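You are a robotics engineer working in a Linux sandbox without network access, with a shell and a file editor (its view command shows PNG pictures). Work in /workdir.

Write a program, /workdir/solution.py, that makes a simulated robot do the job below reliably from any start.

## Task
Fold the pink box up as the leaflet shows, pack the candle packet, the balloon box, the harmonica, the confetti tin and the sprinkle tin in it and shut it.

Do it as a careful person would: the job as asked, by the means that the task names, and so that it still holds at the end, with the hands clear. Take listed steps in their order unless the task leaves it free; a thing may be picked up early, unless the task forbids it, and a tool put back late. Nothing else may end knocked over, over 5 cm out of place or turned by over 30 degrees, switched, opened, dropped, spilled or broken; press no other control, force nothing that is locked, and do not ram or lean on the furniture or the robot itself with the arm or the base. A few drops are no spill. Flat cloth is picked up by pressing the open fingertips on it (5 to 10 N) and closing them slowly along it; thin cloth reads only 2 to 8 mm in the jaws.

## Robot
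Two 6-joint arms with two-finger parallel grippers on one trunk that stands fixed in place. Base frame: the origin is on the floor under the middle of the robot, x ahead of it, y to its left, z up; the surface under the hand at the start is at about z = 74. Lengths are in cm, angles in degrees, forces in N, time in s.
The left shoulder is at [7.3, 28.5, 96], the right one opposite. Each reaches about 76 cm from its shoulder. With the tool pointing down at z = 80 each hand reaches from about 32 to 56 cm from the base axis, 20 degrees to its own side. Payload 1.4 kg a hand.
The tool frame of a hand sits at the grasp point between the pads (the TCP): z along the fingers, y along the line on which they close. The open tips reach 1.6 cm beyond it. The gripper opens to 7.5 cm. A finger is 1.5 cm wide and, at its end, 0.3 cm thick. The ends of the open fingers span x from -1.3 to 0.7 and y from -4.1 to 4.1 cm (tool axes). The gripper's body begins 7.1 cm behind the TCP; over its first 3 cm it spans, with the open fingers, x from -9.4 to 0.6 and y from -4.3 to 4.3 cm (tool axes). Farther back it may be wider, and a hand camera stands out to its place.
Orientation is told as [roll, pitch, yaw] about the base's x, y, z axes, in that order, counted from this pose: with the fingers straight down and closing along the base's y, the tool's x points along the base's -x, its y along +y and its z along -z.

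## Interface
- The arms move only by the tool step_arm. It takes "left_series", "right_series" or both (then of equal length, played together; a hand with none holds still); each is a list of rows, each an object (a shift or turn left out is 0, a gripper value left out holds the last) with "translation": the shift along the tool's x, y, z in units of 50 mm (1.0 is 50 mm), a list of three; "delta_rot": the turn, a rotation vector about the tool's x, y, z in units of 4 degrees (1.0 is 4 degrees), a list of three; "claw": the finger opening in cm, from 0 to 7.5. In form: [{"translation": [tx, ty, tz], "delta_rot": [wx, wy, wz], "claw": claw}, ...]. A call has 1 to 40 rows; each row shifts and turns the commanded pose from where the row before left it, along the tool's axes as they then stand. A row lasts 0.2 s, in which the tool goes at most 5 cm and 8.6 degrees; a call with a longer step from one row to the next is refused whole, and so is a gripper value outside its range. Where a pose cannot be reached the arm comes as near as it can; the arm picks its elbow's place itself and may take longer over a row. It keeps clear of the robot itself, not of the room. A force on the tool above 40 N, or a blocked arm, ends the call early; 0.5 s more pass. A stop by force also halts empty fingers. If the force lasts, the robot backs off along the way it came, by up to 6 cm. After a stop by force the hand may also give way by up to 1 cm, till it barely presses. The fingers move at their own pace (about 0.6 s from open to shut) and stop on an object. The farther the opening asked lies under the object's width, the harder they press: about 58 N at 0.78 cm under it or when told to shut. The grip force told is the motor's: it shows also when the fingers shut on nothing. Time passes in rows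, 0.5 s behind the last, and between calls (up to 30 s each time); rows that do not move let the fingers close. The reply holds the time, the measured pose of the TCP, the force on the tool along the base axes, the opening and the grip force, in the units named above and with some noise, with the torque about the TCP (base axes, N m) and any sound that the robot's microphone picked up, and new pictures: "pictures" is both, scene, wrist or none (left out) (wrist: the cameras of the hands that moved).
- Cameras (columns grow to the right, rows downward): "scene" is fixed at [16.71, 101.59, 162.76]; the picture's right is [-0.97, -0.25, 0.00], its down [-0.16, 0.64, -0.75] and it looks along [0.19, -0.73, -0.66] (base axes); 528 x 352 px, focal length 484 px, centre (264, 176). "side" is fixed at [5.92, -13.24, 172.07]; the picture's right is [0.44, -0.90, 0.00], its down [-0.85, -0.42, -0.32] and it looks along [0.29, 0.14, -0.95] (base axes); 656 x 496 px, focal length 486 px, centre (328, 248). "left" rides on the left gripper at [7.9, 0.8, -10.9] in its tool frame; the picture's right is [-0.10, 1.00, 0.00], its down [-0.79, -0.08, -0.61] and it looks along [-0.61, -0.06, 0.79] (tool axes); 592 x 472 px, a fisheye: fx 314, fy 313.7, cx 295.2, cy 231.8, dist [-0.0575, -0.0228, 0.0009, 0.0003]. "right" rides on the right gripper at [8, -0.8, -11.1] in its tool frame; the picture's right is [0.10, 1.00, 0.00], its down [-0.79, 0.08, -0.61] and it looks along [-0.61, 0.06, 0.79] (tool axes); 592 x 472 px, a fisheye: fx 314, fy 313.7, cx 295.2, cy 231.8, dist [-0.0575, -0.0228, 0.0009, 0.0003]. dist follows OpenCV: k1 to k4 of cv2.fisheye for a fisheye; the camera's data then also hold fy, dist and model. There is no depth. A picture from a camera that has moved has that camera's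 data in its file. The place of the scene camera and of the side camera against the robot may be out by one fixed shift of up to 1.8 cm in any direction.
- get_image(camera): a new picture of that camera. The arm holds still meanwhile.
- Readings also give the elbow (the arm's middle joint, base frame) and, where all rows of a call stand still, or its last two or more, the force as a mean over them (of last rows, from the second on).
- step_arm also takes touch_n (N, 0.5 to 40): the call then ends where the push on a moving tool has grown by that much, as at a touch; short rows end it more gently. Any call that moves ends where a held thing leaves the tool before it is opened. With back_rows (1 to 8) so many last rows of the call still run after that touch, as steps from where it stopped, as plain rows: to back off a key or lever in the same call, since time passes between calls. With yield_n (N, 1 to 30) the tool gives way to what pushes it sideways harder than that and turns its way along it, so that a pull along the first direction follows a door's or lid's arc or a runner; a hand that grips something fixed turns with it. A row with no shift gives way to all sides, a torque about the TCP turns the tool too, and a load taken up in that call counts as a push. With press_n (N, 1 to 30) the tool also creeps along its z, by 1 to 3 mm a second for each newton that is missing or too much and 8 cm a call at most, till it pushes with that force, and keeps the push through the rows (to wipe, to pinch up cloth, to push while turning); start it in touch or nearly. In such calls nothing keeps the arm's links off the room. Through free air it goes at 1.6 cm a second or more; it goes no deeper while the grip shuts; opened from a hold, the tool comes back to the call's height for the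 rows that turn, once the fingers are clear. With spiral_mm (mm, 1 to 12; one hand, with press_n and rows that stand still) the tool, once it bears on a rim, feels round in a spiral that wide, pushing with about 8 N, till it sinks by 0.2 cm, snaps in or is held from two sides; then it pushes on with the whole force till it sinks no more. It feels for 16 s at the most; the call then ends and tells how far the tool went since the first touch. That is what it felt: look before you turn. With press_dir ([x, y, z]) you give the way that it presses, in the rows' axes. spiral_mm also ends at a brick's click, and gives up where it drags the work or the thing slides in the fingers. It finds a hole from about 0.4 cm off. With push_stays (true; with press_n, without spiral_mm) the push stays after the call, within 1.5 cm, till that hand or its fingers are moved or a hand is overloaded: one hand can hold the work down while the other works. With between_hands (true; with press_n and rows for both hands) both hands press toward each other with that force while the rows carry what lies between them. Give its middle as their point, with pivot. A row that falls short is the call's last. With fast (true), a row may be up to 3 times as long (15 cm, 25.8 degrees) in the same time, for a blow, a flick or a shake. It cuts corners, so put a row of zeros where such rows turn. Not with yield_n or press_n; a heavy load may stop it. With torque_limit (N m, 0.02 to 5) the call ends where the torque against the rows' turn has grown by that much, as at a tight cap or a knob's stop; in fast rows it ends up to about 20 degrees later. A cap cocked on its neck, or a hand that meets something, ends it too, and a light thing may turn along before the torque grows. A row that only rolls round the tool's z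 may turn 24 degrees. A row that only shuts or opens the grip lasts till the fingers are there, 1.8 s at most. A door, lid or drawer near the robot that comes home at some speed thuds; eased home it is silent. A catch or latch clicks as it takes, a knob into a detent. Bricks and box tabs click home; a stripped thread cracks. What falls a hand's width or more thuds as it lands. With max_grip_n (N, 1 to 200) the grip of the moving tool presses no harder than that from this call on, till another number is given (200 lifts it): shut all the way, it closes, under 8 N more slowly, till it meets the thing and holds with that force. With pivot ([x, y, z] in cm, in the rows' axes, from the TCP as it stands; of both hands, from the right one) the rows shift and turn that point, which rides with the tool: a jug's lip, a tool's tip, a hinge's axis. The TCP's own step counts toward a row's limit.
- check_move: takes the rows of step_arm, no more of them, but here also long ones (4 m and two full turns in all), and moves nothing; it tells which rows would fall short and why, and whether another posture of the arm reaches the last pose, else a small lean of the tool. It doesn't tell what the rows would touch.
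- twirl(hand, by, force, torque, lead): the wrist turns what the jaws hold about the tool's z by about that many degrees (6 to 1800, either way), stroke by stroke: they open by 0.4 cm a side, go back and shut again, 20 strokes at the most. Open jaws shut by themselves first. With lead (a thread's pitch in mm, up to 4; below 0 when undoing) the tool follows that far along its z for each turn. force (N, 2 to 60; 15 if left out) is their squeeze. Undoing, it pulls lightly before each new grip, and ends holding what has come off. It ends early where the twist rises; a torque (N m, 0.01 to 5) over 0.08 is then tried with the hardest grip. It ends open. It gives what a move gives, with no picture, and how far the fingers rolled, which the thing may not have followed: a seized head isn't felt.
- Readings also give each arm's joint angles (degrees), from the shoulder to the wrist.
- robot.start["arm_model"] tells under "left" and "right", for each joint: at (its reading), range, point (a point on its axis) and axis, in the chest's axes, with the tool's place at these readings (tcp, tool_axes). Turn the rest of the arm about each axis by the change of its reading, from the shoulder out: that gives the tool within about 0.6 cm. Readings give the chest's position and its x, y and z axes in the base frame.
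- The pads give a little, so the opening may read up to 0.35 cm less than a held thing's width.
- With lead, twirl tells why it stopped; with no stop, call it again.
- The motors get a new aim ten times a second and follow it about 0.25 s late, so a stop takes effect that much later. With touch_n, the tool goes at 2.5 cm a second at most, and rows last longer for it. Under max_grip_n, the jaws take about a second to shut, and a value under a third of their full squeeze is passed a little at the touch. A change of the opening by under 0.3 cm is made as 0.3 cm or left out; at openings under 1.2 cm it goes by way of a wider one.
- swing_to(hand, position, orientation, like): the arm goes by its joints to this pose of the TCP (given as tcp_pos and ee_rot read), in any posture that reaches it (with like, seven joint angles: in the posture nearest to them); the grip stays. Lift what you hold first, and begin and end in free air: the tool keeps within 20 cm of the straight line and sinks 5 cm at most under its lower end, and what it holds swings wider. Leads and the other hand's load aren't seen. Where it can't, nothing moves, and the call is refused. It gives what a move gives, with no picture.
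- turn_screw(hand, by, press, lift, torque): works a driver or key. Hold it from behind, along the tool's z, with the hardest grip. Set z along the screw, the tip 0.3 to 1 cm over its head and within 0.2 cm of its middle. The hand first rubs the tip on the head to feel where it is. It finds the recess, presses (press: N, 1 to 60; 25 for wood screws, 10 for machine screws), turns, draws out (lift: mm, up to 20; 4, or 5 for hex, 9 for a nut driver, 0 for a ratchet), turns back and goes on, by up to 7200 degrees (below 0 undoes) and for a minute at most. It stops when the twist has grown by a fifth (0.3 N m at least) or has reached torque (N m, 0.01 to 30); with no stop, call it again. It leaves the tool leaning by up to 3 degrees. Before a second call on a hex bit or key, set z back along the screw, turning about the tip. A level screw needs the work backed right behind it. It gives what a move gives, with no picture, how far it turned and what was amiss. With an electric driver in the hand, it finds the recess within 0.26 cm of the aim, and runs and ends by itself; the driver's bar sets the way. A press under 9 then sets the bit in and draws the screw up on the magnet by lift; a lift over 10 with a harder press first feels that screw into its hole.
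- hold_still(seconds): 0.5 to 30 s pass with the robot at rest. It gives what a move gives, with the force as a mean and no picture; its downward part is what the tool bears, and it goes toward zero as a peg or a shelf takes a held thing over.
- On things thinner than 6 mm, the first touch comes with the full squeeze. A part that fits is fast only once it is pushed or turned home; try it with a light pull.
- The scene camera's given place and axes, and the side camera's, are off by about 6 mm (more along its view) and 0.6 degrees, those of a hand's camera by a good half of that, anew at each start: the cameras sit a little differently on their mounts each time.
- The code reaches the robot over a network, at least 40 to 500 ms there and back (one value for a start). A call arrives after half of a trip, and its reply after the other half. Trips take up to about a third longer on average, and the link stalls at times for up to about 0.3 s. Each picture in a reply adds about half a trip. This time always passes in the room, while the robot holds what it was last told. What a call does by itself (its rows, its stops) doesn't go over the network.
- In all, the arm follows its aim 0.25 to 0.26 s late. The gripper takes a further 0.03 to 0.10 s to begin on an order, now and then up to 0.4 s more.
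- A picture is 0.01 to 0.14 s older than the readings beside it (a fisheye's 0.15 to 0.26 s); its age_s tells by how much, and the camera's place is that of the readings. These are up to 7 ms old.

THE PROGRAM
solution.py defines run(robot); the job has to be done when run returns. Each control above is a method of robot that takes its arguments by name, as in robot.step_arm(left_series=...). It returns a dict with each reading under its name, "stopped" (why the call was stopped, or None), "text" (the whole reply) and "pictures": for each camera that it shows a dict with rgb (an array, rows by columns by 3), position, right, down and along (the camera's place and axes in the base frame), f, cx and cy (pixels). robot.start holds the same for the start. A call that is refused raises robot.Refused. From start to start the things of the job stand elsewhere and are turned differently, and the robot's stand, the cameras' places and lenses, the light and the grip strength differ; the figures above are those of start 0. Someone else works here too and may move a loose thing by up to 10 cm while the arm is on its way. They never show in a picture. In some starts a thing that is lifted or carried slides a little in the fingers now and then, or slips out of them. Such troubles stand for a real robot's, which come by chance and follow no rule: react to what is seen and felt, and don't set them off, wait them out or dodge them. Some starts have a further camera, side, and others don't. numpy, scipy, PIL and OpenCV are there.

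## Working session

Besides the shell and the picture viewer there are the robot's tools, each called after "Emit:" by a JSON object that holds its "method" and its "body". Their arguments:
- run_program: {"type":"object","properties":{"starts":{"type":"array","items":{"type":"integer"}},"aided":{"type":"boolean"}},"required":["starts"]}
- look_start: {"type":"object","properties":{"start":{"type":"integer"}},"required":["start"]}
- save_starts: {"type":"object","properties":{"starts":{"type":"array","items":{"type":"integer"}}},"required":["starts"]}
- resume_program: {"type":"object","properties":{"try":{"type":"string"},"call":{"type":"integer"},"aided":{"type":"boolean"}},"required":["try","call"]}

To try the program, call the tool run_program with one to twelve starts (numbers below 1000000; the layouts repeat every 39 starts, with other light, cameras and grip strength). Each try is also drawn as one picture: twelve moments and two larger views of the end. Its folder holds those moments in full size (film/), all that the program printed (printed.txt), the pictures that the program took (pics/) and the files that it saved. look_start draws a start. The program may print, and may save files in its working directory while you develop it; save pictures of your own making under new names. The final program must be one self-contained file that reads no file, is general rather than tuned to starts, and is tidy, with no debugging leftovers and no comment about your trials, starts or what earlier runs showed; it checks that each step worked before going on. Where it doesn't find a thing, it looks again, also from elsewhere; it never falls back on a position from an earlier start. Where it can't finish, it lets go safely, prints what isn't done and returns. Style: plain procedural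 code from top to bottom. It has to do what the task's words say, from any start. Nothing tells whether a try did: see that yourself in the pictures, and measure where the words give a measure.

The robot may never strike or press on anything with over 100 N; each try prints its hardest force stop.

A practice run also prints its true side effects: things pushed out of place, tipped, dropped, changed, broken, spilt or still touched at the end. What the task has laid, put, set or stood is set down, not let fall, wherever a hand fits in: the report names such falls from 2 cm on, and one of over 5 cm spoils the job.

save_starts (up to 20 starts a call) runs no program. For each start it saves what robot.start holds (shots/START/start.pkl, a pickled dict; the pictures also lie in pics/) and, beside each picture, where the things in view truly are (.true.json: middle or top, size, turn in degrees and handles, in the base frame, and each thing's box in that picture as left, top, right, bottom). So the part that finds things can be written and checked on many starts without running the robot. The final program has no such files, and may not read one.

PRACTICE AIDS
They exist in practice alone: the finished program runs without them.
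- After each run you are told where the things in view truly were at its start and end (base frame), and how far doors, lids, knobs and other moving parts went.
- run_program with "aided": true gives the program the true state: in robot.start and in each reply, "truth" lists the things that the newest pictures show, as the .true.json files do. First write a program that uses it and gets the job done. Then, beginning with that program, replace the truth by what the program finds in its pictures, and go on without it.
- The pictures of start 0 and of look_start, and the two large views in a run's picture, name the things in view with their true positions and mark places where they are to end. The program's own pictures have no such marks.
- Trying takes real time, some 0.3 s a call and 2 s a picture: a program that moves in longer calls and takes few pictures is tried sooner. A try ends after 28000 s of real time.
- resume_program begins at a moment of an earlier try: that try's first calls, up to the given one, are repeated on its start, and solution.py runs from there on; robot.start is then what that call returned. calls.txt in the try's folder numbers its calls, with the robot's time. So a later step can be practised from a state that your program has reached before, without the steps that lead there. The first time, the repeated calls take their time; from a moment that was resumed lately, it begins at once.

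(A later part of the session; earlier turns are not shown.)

```bash
cd /workdir && ls && wc -l dev/*.py tools/*.py solution.py && cat solution.py
```

```text
dev
pics
runs
shots
solution.py
start0
tmp
tools
  120 dev/box.py
  235 dev/core.py
  288 dev/fold.py
   36 dev/kin.py
   19 dev/rec.py
   20 dev/vis0.py
   28 tools/avg.py
   31 tools/coll.py
   27 tools/coll2.py
   16 tools/coll3.py
   23 tools/common.py
   38 tools/dry.py
    9 tools/forces.py
   21 tools/geo.py
   30 tools/kin_check.py
   11 tools/lag.py
   11 tools/maps.py
   13 tools/mont.py
   18 tools/reach_front.py
   18 tools/stiff.py
   14 tools/summ.py
    9 tools/t1.py
   12 tools/t2.py
   57 tools/t3.py
   11 tools/t4.py
   12 tools/t5.py
   20 tools/t6.py
   37 tools/t7.py
    7 solution.py
 1191 total
import sys; sys.path.insert(0,'/workdir/dev')
from fold import *; from rec import Rec
import core
np.set_printoptions(precision=2,suppress=True,linewidth=160,legacy='1.25')
def run(robot):
    robot=Rec(robot);restore(robot,'068_start35/free');follow()
    push_hood();save('rolled')
```

```bash
cd /workdir && cat dev/core.py
```

```text
import numpy as np,cv2,pickle
from box import *
HANDS=('left','right')
TABLE=74.
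PLAY=np.array([.25,.75,.45,.38,.4,.4])
def friction(q): return np.array([.25,.42+.45*max(0,np.sin(np.radians(q[1]))),.45,.38,.4,.4])
BACKLASH=np.array([-.15,-.05,0,0,-.05,-.05])
TIPS=np.array([[.62,-3.9,1.55],[.62,3.9,1.55]])
S={}
robot=None
def begin(r):
    global robot
    robot=r;S['now']=r.start;S['shots']=[];S['ang']={}
    for h in HANDS:
        q=read_q(h);S[h]=dict(off=np.zeros(6),mount=MOUNT[h],cmd=T_of(h,q),aim=T_of(h,q),lead=np.zeros(6),claw=7.5,way=np.zeros(6),tips=[])
def T_of(h,q): p,R=fk(h,q);return frame(R,p)
def q_of(h,T): return ik(h,T[:3,3],T[:3,:3])
def read_q(h):
    q=ik(h,*pose(S['now'],h));j=joints(S['now'],h)
    return q if q is not None and np.abs(q-j).max()<.5 else j
def true_q(h): return read_q(h)+S[h]['off']+BACKLASH*S[h]['way']
def where(h): return T_of(h,true_q(h))
def gap(A,B): return np.linalg.norm(A[:3,3]-B[:3,3]),np.degrees(Ro.from_matrix(A[:3,:3].T@B[:3,:3]).magnitude())
def blend(A,B,s,about=(0,0,1.5)):
    R=A[:3,:3]@Ro.from_rotvec(s*Ro.from_matrix(A[:3,:3].T@B[:3,:3]).as_rotvec()).as_matrix()
    return frame(R,(1-s)*put(A,about)+s*put(B,about)-R@about)
def spread(A,goals,step,spin=5.):
    out=[]
    for B in goals:
        d,a=gap(A,B);n=max(1,int(np.ceil(max(d/step,a/spin))))
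        out+=[blend(A,B,(i+1)/n) for i in range(n)];A=B
    return out
def sync(h):
    a=S[h];q=read_q(h);T=T_of(h,q)
    S['now']=robot.swing_to(hand=h,position=T[:3,3].tolist(),orientation=eul(T[:3,:3]).tolist(),like=np.insert(q,2,0).tolist())
    a['cmd']=T;a['lead']=np.zeros(6);a['aim']=T_of(h,q+a['off'])
def row(A,B):
    D=inv(A)@B
    return {'translation':(D[:3,3]/5).tolist(),'delta_rot':(np.degrees(Ro.from_matrix(D[:3,:3]).as_rotvec())/4).tolist()}
def play(paths,claws={},rest=1,**opts):
    """Plays one pose per row for each hand, leading each joint by its friction."""
    n=max(len(p) for p in paths.values())+rest;rows={}
    for h,path in paths.items():
        a=S[h];q0=q_of(h,a['aim']);rows[h]=[];cl=claws.get(h)
        for i in range(n):
            T=path[min(i,len(path)-1)] if path else a['aim'];q=q_of(h,T)
            if margin(q)<0: raise RuntimeError(f'{h} cannot reach {np.round(T[:3,3],1)} {q}')
            a['lead']=np.clip(a['lead']+6*(q-q0),-PLAY,PLAY);q0=q
            C=T_of(h,q-a['off']+a['lead']*(1-BACKLASH/PLAY));rows[h].append(row(a['cmd'],C));a['cmd']=C;a['aim']=T
            c=cl[i] if np.ndim(cl) and i<len(cl) else cl if cl is not None and not np.ndim(cl) and i==0 else None
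            if c is not None: rows[h][-1]['claw']=a['claw']=float(np.clip(c,0,7.5))
        a['way']=a['lead']/PLAY
    for i in range(0,n,40):
        k={h+'_series':r[i:i+40] for h,r in rows.items()}
        S['now']=robot.step_arm(**k,**opts)
        short=[v for k,v in S['now'].items() if 'out of reach' in k]
        if S['now']['stopped'] or short: raise RuntimeError(f"STOP {S['now']['stopped']} {short}")
    return True
def move(h,*goals,step=3.,claw=None,rest=1,**opts):
    path=spread(S[h]['aim'],goals,step)
    if step>1 and len(path)>1: path[-1:]=[blend(path[-2],path[-1],s) for s in (.6,.9,1)]
    return play({h:path},{h:claw},rest,**opts)
def picture(c): return robot.get_image(camera=c)['pictures'][c]
def eye(h): return where(h)@S[h]['mount']
def shoot(h):
    pic=picture(h);B=S['box'];C,_,found,e=fit(pic,inv(B)@eye(h),{})
    rms=np.sqrt(np.mean(e**2)) if len(e) else 9
    if S[h]['claw']>7.4: S[h]['tips'].append(tip_pixels(pic,h))
    S[h]['lens']={k:v for k,v in pic.items() if k not in('rgb','pink')}
    if len(e)>70 and rms<1.1:
        P=np.concatenate([f[1] for f in found]);q=np.concatenate([f[2] for f in found]);n=np.concatenate([f[3] for f in found])
        S['shots'].append(dict(h=h,q=read_q(h)+BACKLASH*S[h]['way'],P=P[::2],px=q[::2],n=n[::2]))
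    return len(e),round(float(rms),2)
def calibrate():
    B0=S['box'];shots=S['shots'];N=len(shots)
    def parts(x): return {h:(x[12*i:12*i+6],MOUNT[h]@frame(turn(x[12*i+9:12*i+12]),x[12*i+6:12*i+9])) for i,h in enumerate(HANDS)},B0@frame(rz(x[26]),[x[24],x[25],0])
    def res(x):
        arms,B=parts(x);o=[x[:24]/np.tile([2,2,2,2,2,3,.3,.3,.3,.4,.4,.4],2),x[24:27]/10]
        for s in shots:
            off,M=arms[s['h']];C=inv(B)@T_of(s['h'],s['q']+off)@M
            o.append(((proj(S[s['h']]['lens'],C,s['P'])-s['px'])*s['n']).sum(1)/6)
        for h in HANDS:
            if S[h]['tips']: o.append((proj(S[h]['lens'],arms[h][1],TIPS)-np.median(S[h]['tips'],0)).ravel()/.7)
        return np.concatenate(o)
    r=least_squares(res,np.zeros(27));arms,S['box']=parts(r.x)
    for h in HANDS:
        a=S[h];q=q_of(h,a['aim'])-a['off'];a['off'],a['mount']=arms[h];a['aim']=T_of(h,q+a['off'])
    return r
def tool(az,lean=0,tilt=0,spin=0): return rz(az)@ry(-lean)@rx(tilt)@rz(spin)@DOWN
def bearing(h,p): return np.degrees(np.arctan2(p[1]+30*SG[h],p[0]-6))
def at(R,p,point=(0,0,1.55)): return frame(R,np.asarray(p,float)-R@np.asarray(point,float))
def park(h): move(h,frame(tool(0),[30,-38*SG[h],96]),step=3.4)
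def survey():
    for h in HANDS: sync(h)
    park('right')
    for h in HANDS:
        for (x,y,z,lean,tilt,spin) in [(2,3,14,0,0,0),(0,0,8,10,25,55),(3,8,9,30,-25,-55),(0,-5,7,0,-25,50),(2,2,8,35,20,-20),(-3,3,8,5,10,-65)]:
            p=put(S['box'],[x,y,z])
            while margin(q_of(h,T:=frame(tool(bearing(h,p),lean,tilt,spin),p)))<8 and lean<70: lean+=5
            move(h,T,step=3.4,rest=2);print(h,lean,shoot(h))
        r=calibrate();park(h)
    print(np.round(r.x,2),np.round(S['box'][:3,3],2),np.degrees(np.arctan2(S['box'][1,0],S['box'][0,0])))
def save(name):
    S['now']={k:v for k,v in S['now'].items() if k!='pictures'}
    S['n']=robot.n;pickle.dump(S,open(name+'.ck','wb'));print('CK',name,robot.n,S['now'].get('time_s'))
def restore(r,path):
    global robot
    robot=r;S.update(pickle.load(open('/workdir/runs/'+path+'.ck','rb')))
    r.n=S.get('n',0)
    if 'left_tcp_pos' in r.start:
        assert abs(r.start['time_s']-S['now']['time_s'])<.3,(r.start['time_s'],S['now']['time_s']);S['now']=r.start
def truth(): return {t['name'].replace('pink box ',''):t for t in S['now'].get('truth',[])}
def angs():
    short=lambda n:''.join(w[0] for w in n.split()) if ' ' in n else n
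    return ' '.join(f"{short(n)}={t['now']:.0f}" for n,t in sorted(truth().items()) if 'now' in t and abs(t['now'])>.5)
def bpose():
    b=truth().get('pink box');return (b['centre'],b['yaw'],b['tilt']) if b else None
def rep(tag,h,pt=(0,0,1.6)):
    I=inv(S['box']);n=S['now']
    print(tag,'aim',put(I@S[h]['aim'],pt),'is',put(I@where(h),pt),'F',I[:3,:3]@n.get(h+'_mean force',n[h+'_contact_force']),n[h+'_grip_width'],angs(),bpose())
def bx(R,p,pt=(0,0,1.6)): return S['box']@at(R,p,pt)
def byaw(): return np.degrees(np.arctan2(S['box'][1,0],S['box'][0,0]))

def chainlinks(h,q):
    g=SG[h];A=rz(g*q[0]);p2=np.array([6.,-30.*g,96.])+A@[2,0,0];B=A@ry(q[1]);p3=p2+B@[0,0,26.4];C=B@ry(q[2]-90);p4=p3+C@[24.5,0,6.]
    D=C@ry(q[3]);F=D@rz(-g*(q[4]-90))@rx(g*q[5])
    return [frame(C,p3),frame(D,p4),frame(F@T0,p4+D@[7.4,0,0]+F@[16.63,0,-4.4])]
BALLS=[np.array([(x,0,5+x/24,4.) for x in np.linspace(2,24.5,7)]),np.array([(7.4,0,5,4.3),(3.5,0,3,3.8),(7.4,0,0,4.2)]),
 np.array([(-4.4,0,-13,3.5),(-4.4,0,-10,3.5),*[(x,y,-8.5,2.2) for x in(-7.5,-4.4,-1.3) for y in(-3,3)],(8,0,-11.5,2.5),(4,0,-12,1.5),(-2,0,-4.5,2.5),(-.7,0,-1.5,1.3)])]
RADII=np.concatenate([b[:,3] for b in BALLS])
def balls(h,q): return np.concatenate([put(T,b[:,:3]) for T,b in zip(chainlinks(h,q),BALLS)])
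def clearance(A,B): return float((np.linalg.norm(A[:,None]-B[None],axis=2)-RADII[:,None]-RADII[None]).min())
def other(h): return HANDS[h=='left']
def best_hold(h,spots,poses):
    O=[balls(other(h),q_of(other(h),T)) for T in poses];best=[]
    for p in spots:
        w=put(S['box'],[*p,.3])
        for lean in(0,15,30):
            for tilt in(-30,-15,0,15,30):
                for spin in(-80,-40,0,40,80):
                    T=at(tool(bearing(h,w),lean,tilt,spin),w);q=q_of(h,T)
                    if margin(q)<10: continue
                    b=balls(h,q)
                    if (b[:-2,2]-RADII[:-2]).min()<TABLE+3 or (b[7:,0]-RADII[7:]).min()<18: continue
                    best.append((min(4,min(clearance(b,o) for o in O))-.02*(abs(lean)+abs(tilt))-.003*abs(spin),p,(lean,tilt,spin),T))
    best.sort(key=lambda t:-t[0]);print('hold',best[0][:3]);return best[0][3]
def shift(T,d): return frame(T[:3,:3],T[:3,3]+d)
def hold(h,T,depth=2.):
    move(h,shift(T,[0,0,9]),shift(T,[0,0,1.5]),claw=0);move(h,shift(T,[0,0,-depth]),step=.7)
def above(h,T,dz):
    """T raised by dz, leaning outward as far as the reach needs."""
    az=bearing(h,T[:3,3]);tip=put(T,[0,0,1.6])+[0,0,dz]
    for lean in range(0,60,3):
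        U=at(rz(az)@ry(-lean)@rz(-az)@T[:3,:3],tip,(0,0,1.6));q=q_of(h,U)
        if q is not None and q[2]>35 and margin(q)>3: return U
    return shift(T,[0,0,dz])
def glide(h,T):
    """Rows that go to T in joint space."""
    a,b=q_of(h,S[h]['aim']),q_of(h,T);fine=[T_of(h,a+(b-a)*s) for s in np.linspace(0,1,21)]
    n=int(max(max(d/3.4,t/5.) for d,t in map(gap,fine,fine[1:]))*20)+1
    return [T_of(h,a+(b-a)*s/n) for s in [*range(1,n),n-.4,n-.1,n]]
def travel(h,T,claw=None,**k): return play({h:glide(h,T)},{h:claw},**k)
def hold(h,T,depth=2.):
    travel(h,above(h,T,9),claw=0);move(h,shift(T,[0,0,1.5]));move(h,shift(T,[0,0,-depth]),step=.7)

STIFF=np.radians([80,80,80,10,10,10.])
def sag(h,T,force,point=(0,0,1.5)):
    """Joint deflection that a force exerted at a point of the tool takes."""
    J=jac(h,q_of(h,T));return J.T@np.r_[force,np.cross(T[:3,:3]@point,force)]/100/STIFF
def go(h,T=None,push=(0,0,0),claw=None,step=3.,rows=1,point=(0,0,1.5),joint=False,more=0):
    """Queues rows that take a hand to T, where it exerts the force push (base axes)."""
    a=S[h];A=a['aim'];T=A if T is None else T;s0=a.get('sag',np.zeros(6));qa,qb=q_of(h,A),q_of(h,T)
    if margin(qb)<0: raise RuntimeError(f'{h} cannot reach {np.round(T[:3,3],1)} {qb}')
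    s1=more+(s0 if push is None else sag(h,T,np.asarray(push,float),np.asarray(point,float)))
    s1=s1*min(1,14.5/(np.abs(s1).max()+1e-9))
    pose_at=(lambda s:T_of(h,qa+(qb-qa)*s)) if joint else (lambda s:blend(A,T,s))
    fine=[pose_at(s) for s in np.linspace(0,1,9)]
    n=max(rows,int(np.ceil(8*max(max(d/step,t/5.5) for d,t in map(gap,fine,fine[1:])))),int(np.ceil(np.abs(s1-s0).max()/2.5)))
    steps=[i/n for i in range(1,n+1)] if step<2 or n<3 else [*[i/n for i in range(1,n)],1-.4/n,1-.1/n,1]
    c0=a['claw'];q0=qa+s0
    for s in steps:
        q=q_of(h,pose_at(s))
        if margin(q)<0: raise RuntimeError(f'{h} cannot pass {np.round(pose_at(s)[:3,3],1)} {q}')
        q=q+s0+(s1-s0)*s;a['lead']=np.clip(a['lead']+6*(q-q0),-PLAY,PLAY);q0=q
        C=T_of(h,q-a['off']+a['lead']/PLAY*(friction(q)-BACKLASH));d,t=gap(a['cmd'],C);k=int(max(d/4.9,t/8.4))+1;B=a['cmd']
        for i in range(k):
            X=blend(B,C,(i+1)/k,(0,0,0));a.setdefault('rows',[]).append(row(a['cmd'],X));a['cmd']=X
        if claw is not None: a['rows'][-1]['claw']=a['claw']=float(np.clip(claw if step>=2 else c0+(claw-c0)*s,0,7.5))
    a['aim'],a['sag'],a['way']=T,s1,a['lead']/PLAY
def wait(h,n=1): S[h].setdefault('rows',[]).extend({'translation':[0,0,0]} for _ in range(n))
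def send(rest=1,**opts):
    rows={h:S[h].pop('rows') for h in HANDS if S[h].get('rows')};n=max(map(len,rows.values()))+rest
    for i in range(0,n,40):
        S['now']=robot.step_arm(**{h+'_series':(r+[{'translation':[0,0,0]}]*n)[i:min(n,i+40)] for h,r in rows.items()},**(opts if i+40>=n else {k:v for k,v in opts.items() if k!='pictures'}))
        short=[v for k,v in S['now'].items() if 'out of reach' in k]
        if S['now']['stopped'] or short:
            print('STOP',str(S['now']['stopped'])[:75],str(short)[:150])
            for h in rows: S[h].update(cmd=T_of(h,read_q(h)),aim=where(h),sag=np.zeros(6),lead=np.zeros(6))
            if STRICT: raise RuntimeError('stopped')
            return False
    return True
STRICT=True
def bdir(v): return S['box'][:3,:3]@np.asarray(v,float)
def say(tag,h=None,pt=(0,0,1.6)):
    I=inv(S['box']);n=S['now'];b=bpose()
    print(tag,*([] if h is None else [put(I@where(h),pt),'F',(I[:3,:3]@n[h+'_contact_force']).round(0),n[h+'_grip_width'],n[h+'_grasp_force']]),angs(),*([] if not b else [put(I,b[0])[:2].round(1),round(b[1]-byaw())]))
def track():
    """Development: follows the box by the true state."""
    b=bpose()
    if b is None or (globals().get('DRY') and S.get('tracked')): return
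    S['tracked']=globals().get('DRY')
    T=frame(rz(b[1]),[*b[0][:2],TABLE])
    if 'gauge' not in S: S['gauge']=S['box']@inv(T)
    S['box']=S['gauge']@T
def tang(n): return truth().get(n,{}).get('now',0)

def settle(h,tol=.15,tries=3):
    """Corrects each joint by its reading until the fingertips are where they were sent."""
    a=S[h]
    for _ in range(tries):
        if np.linalg.norm(put(where(h),[0,0,1.5])-put(a['aim'],[0,0,1.5]))<tol: return
        q=read_q(h);e=q_of(h,a['aim'])-true_q(h);c=q_of(h,a['cmd']);big=np.abs(e)>np.array([.08,.12,.12,.25,.25,.3]);way=np.where(big,np.sign(e),a['way'])
        c=np.where(big,np.where((c-q)*e>0,c+e,q+e+way*friction(q)),c);C=T_of(h,c)
        a['rows']=[row(a['cmd'],C)];a.update(cmd=C,way=way,lead=way*PLAY);send()

def miss(h): return put(S[h]['aim'],[0,0,1.5])-put(where(h),[0,0,1.5])
def trim(h,tol=.2,tries=2,most=np.array([5,5,4,16,12,5])):
    """Leans on each joint by what it lacks, so that the hand gets to its aim against a steady load."""
    a=S[h]
    for _ in range(tries):
        if np.linalg.norm(miss(h))<tol: return
        s0=a.get('sag',np.zeros(6));go(h,push=None,more=np.clip(s0+.8*(q_of(h,a['aim'])-true_q(h)),-most,most)-s0,step=1);send()


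def lack(h): return q_of(h,S[h]['aim'])-true_q(h)
```

```bash
cd /workdir && cat dev/box.py dev/kin.py
```

```text
import numpy as np,cv2
from scipy.spatial.transform import Rotation as Ro
from scipy.optimize import least_squares
from scipy.ndimage import map_coordinates
from kin import *
THICK=.26
def mirror(half): return half+[(-x,y) for x,y in half[::-1]]
# name: parent, a point of the crease, its direction, outline
PANELS={'base':(None,(0,0),(1,0),mirror([(9.65,-6.65),(9.65,6.65)])),
 'front':('base',(0,-6.65),(-1,0),mirror([(9.75,-6.65),(9.75,-10.57)])),
 'top':('front',(0,-10.57),(-1,0),mirror([(9.35,-10.57),(9.35,-11.24)])),
 'inner':('top',(0,-11.24),(-1,0),mirror([(9.3,-11.24),(9.1,-14.95),(7.1,-14.95),(6.9,-15.28),(3.8,-15.28),(3.6,-14.95)])),
 'back':('base',(0,6.65),(1,0),mirror([(9.55,6.65),(9.55,10.57)])),
 'lid':('back',(0,10.57),(1,0),mirror([(9.1,10.57),(9.1,22.89)])),
 'flap':('lid',(0,22.89),(1,0),mirror([(8.45,22.89),(7.35,25.9)]))}
for s,k in ((-1,'L'),(1,'R')):
    m=lambda pts:[(s*x,y) for x,y in pts]
    PANELS['side'+k]=('base',(s*9.65,0),(0,-s),m([(9.65,-6.33),(13.55,-6.33),(13.55,6.33),(9.65,6.33)]))
    PANELS['fear'+k]=('side'+k,(0,-6.33),(-1,0),m([(9.95,-6.33),(9.95,-11.25),(12.4,-11.25),(13.35,-9.4),(13.35,-6.33)]))
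    PANELS['bear'+k]=('side'+k,(0,6.33),(1,0),m([(9.9,6.33),(13.3,6.33),(13.3,8.9),(12.3,10.85),(9.9,10.85)]))
    PANELS['wing'+k]=('lid',(s*9.22,0),(0,-s),m([(9.1,11.1),(10.2,11.7),(11.3,13.),(12.1,14.7),(12.1,21.05),(9.1,22.2)]))
def frame(R=np.eye(3),p=(0,0,0)):
    T=np.eye(4);T[:3,:3]=R;T[:3,3]=p;return T
def put(T,P): return np.asarray(P,float)@T[:3,:3].T+T[:3,3]
def inv(T): return frame(T[:3,:3].T,-T[:3,:3].T@T[:3,3])
def turn(v): return Ro.from_rotvec(np.radians(v)).as_matrix()
def fold(ang):
    T={}
    for n,(par,p,a,_) in PANELS.items():
        if par is None: T[n]=np.eye(4);continue
        R=turn(np.array([*a,0])*ang.get(n,0.));p=np.array([*p,THICK/2]);T[n]=T[par]@frame(R,p-R@p)
    return T
def proj(pic,T,P):
    d=(P-T[:3,3])@T[:3,:3]
    x,y,z=d[...,0],d[...,1],d[...,2]
    if pic.get('model')=='fisheye':
        r=np.hypot(x,y)+1e-9; t=np.minimum(np.arctan2(r,z),1.45); k=pic['dist']
        td=t*(1+k[0]*t**2+k[1]*t**4+k[2]*t**6+k[3]*t**8)
        return np.stack([pic['cx']+pic['f']*td*x/r,pic['cy']+pic['fy']*td*y/r],-1)
    return np.stack([pic['cx']+pic['f']*x/z,pic['cy']+pic['f']*y/z],-1)
def rays(pic,q):
    q=np.asarray(q,float);x=(q[...,0]-pic['cx'])/pic['f'];y=(q[...,1]-pic['cy'])/pic.get('fy',pic['f'])
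    if pic.get('model')!='fisheye': return np.stack([x,y,np.ones_like(x)],-1)
    r=np.hypot(x,y)+1e-9;t=r.copy();k=pic['dist']
    for _ in range(12): t=r/(1+k[0]*t**2+k[1]*t**4+k[2]*t**6+k[3]*t**8);t=np.minimum(t,1.45)
    return np.stack([np.sin(t)*x/r,np.sin(t)*y/r,np.cos(t)],-1)
def cam(pic):
    u,_,v=np.linalg.svd(np.array([pic['right'],pic['down'],pic['along']],float).T)
    return frame(u@v,pic['position'])
def rim():
    out={}
    for n,(_,_,_,poly) in PANELS.items():
        poly=np.array(poly);area=np.sum(poly[:,0]*np.roll(poly[:,1],-1)-poly[:,1]*np.roll(poly[:,0],-1))
        if area<0: poly=poly[::-1]
        P=[];D=[];ring=[]
        for a,b in zip(poly,np.roll(poly,-1,0)):
            l=np.linalg.norm(b-a);k=max(1,int(l/.45))
            ring+=[a+(b-a)*i/k for i in range(k)]
            if l>1: P+=[a+(b-a)*(i+.5)/k for i in range(k)];D+=[(b-a)/l]*k
        out[n]=(np.array(ring),np.array(P),np.array(D))
    return out
RIM=rim()
def lift(P,z): return np.c_[P,np.full(len(P),z)]
def silhouette(pic,C,F):
    mask=np.zeros(pic['rgb'].shape[:2],np.uint8)
    for n,(ring,_,_) in RIM.items():
        for z in (0,THICK/2,THICK):
            cv2.fillPoly(mask,[np.round(proj(pic,C,put(F[n],lift(ring,z)))*16).astype(np.int32)],1,shift=4)
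    return mask
def pinkness(rgb):
    f=cv2.GaussianBlur(rgb.astype(np.float32),(0,0),.8)
    return f[...,0]-f[...,1]
def edges(pic,C,ang,w):
    """Silhouette points of the model with the pink edge found across each."""
    F=fold(ang);mask=silhouette(pic,C,F);f=pic.setdefault('pink',pinkness(pic['rgb']));out=[]
    for name,(_,P,D) in RIM.items():
        P3=lift(P,THICK);D3=lift(D,0);N3=np.c_[D[:,1],-D[:,0],np.zeros(len(P))];c=put(inv(F[name]),C[:3,3])
        P3[(((c-P3)*N3).sum(1)>0)==(c[2]>0),2]=0.
        at=lambda X:proj(pic,C,put(F[name],X))
        q=at(P3);t=at(P3+.1*D3)-q;t/=np.linalg.norm(t,axis=1)[:,None]+1e-9;n=np.c_[t[:,1],-t[:,0]]
        sm=lambda d:map_coordinates(mask,(q+d*n).T[::-1],order=0,cval=1)
        a,b=(sm(3)|sm(6)),(sm(-3)|sm(-6));n[a>b]*=-1;use=a!=b
        s=np.arange(-w-4,w+4.01,.5);xy=q[:,None]+s[None,:,None]*n[:,None]
        v=map_coordinates(f,[xy[...,1],xy[...,0]],order=1)
        g=(v[:,:-4]-v[:,4:])[:,5:-5];k=np.clip(g.argmax(1),1,g.shape[1]-2);i=np.arange(len(P))
        d=np.minimum(g[i,k-1]-2*g[i,k]+g[i,k+1],-1e-3);off=s[k+7]+.5*np.clip(.5*(g[i,k-1]-g[i,k+1])/d,-1,1)
        ok=use&(v[i,k+1]>15)&(v[i,k+13]<-10)
        if ok.any(): out.append((name,P3[ok],(q+off[:,None]*n)[ok],n[ok]))
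    return out
def nudge(C,x): return frame(turn(x[3:6])@C[:3,:3],C[:3,3]+x[:3])
def misfit(pic,C,ang,found):
    F=fold(ang)
    return np.concatenate([((proj(pic,C,put(F[name],P))-q)*n).sum(1) for name,P,q,n in found]+[np.zeros(0)])
def fit(pic,C,ang,free={},widths=(25,20,12,6,4,3),sp=2.,sr=4.):
    x=np.zeros(6+len(free));sig=np.r_[[sp]*3,[sr]*3,list(free.values())]
    cur=lambda x:(nudge(C,x),{**ang,**{n:ang.get(n,0)+v for n,v in zip(free,x[6:])}})
    for w in widths:
        found=edges(pic,*cur(x),w)
        r=least_squares(lambda x:np.r_[misfit(pic,*cur(x),found),2*x/sig],x,loss='soft_l1',f_scale=w/6);x=r.x
    e=misfit(pic,*cur(x),found)
    return (*cur(x),found,e)
def draw(pic,C,ang,found=()):
    im=pic['rgb'].copy();F=fold(ang)
    for n,(ring,_,_) in RIM.items():
        cv2.polylines(im,[np.round(proj(pic,C,put(F[n],lift(ring,THICK/2)))*16).astype(np.int32)],True,(0,0,255),1,cv2.LINE_AA,4)
    for _,_,q,_ in found:
        for a in q: cv2.circle(im,tuple(int(round(v)) for v in a),1,(255,255,0),-1)
    return im
MOUNT={h:frame(np.linalg.qr(np.array([[.098*g,.995,0],[-.788,.078*g,-.611],[-.609,.06*g,.791]]).T)[0],(8.03,-.78*g,-11.05)) for h,g in SG.items()}
for h in SG:
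    R=MOUNT[h][:3,:3];R*=np.sign([R[1,0],-R[0,1],R[2,2]])
def tip_pixels(pic,h):
    g=cv2.GaussianBlur(pic['rgb'].astype(np.float32).max(2),(0,0),.7);out=[]
    for cx,cy in {'left':[(217,197),(378,185)],'right':[(213,186),(374,198)]}[h]:
        w=cv2.resize(g[cy-24:cy+40,cx-32:cx+32],None,fx=4,fy=4,interpolation=cv2.INTER_CUBIC)
        dark=np.percentile(w[200:],15);m=w<(dark+np.median(w[:120]))/2
        n,lab,st,_=cv2.connectedComponentsWithStats(m.astype(np.uint8));k=1+st[1:,4].argmax()
        v,u=np.nonzero(lab==k);top=v<v.min()+12
        out.append([cx-32+(u[top].mean()+.5)/4-.5,cy-24+(v[top].mean()+.5)/4-.5])
    return np.array(out)
import numpy as np
from scipy.spatial.transform import Rotation as Ro
DOWN=np.diag([-1.,1.,-1.])
T0=np.array([[0,0,1.],[0,1,0],[-1,0,0]])
SG={'left':-1,'right':1}
LIM=np.array([[-148,173],[-88,118],[2,175],[-88,88],[2,178],[-118,118.]])
def rx(a): a=np.radians(a);c,s=np.cos(a),np.sin(a);return np.array([[1,0,0],[0,c,-s],[0,s,c]])
def ry(a): a=np.radians(a);c,s=np.cos(a),np.sin(a);return np.array([[c,0,s],[0,1,0],[-s,0,c]])
def rz(a): a=np.radians(a);c,s=np.cos(a),np.sin(a);return np.array([[c,-s,0],[s,c,0],[0,0,1]])
def rot(e): return rz(e[2])@ry(e[1])@rx(e[0])@DOWN
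def eul(R): return Ro.from_matrix(R@DOWN).as_euler('xyz',degrees=True)
def chain(h,q):
    g=SG[h];A=rz(g*q[0]);o=np.array([6.,-30.*g,96.])
    p2=o+A@[2,0,0];B=A@ry(q[1]);p3=p2+B@[0,0,26.4];C=B@ry(q[2]-90);p4=p3+C@[24.5,0,6.]
    D=C@ry(q[3]);p5=p4+D@[7.4,0,0];E=D@rz(-g*(q[4]-90));F=E@rx(g*q[5])
    pts=np.array([o,p2,p3,p4,p5,p5]);ax=np.array([[0,0,g],A[:,1],A[:,1],A[:,1],-g*D[:,2],g*E[:,0]])
    return p5+F@[16.63,0,-4.4],F@T0,pts,ax
def fk(h,q): return chain(h,q)[:2]
def jac(h,q):
    p,R,pts,ax=chain(h,q)
    return np.vstack([np.cross(ax,p-pts).T,ax.T])
def ik(h,p,R):
    g=SG[h];F=R@T0.T;W=np.asarray(p)-F@[16.63,0,-4.4]-[6.,-30.*g,96.]
    yaw=np.degrees(np.arctan2(W[1],W[0]));G=rz(-yaw)@F
    a5=np.degrees(np.arcsin(np.clip(G[1,0],-1,1)));ph=np.degrees(np.arctan2(-G[2,0],G[0,0]))
    if ph<-100: ph+=360
    X=(ry(ph)@rz(a5)).T@G;a6=np.degrees(np.arctan2(X[2,1],X[1,1]))
    u=np.hypot(W[0],W[1])-2-7.4*np.cos(np.radians(ph));v=W[2]+7.4*np.sin(np.radians(ph))
    L1,L2=26.4,np.hypot(24.5,6);c=(u*u+v*v-L1*L1-L2*L2)/(2*L1*L2)
    if abs(c)>1: return None
    e=np.arccos(c);q2=np.degrees(np.arctan2(u,v)-np.arctan2(L2*np.sin(e),L1+L2*np.cos(e)))
    q3=np.degrees(e+np.arctan2(6,24.5))
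    return np.array([g*yaw,q2,q3,ph-q2-q3+90,90-g*a5,g*a6])
def margin(q): return -99 if q is None else float(np.min(np.minimum(q-LIM[:,0],LIM[:,1]-q)))
def pose(r,h): return np.array(r[h+'_tcp_pos'],float),rot(r[h+'_ee_rot'])
def joints(r,h): return np.delete(np.array(r[h+'_joint angles'],float),2)
```

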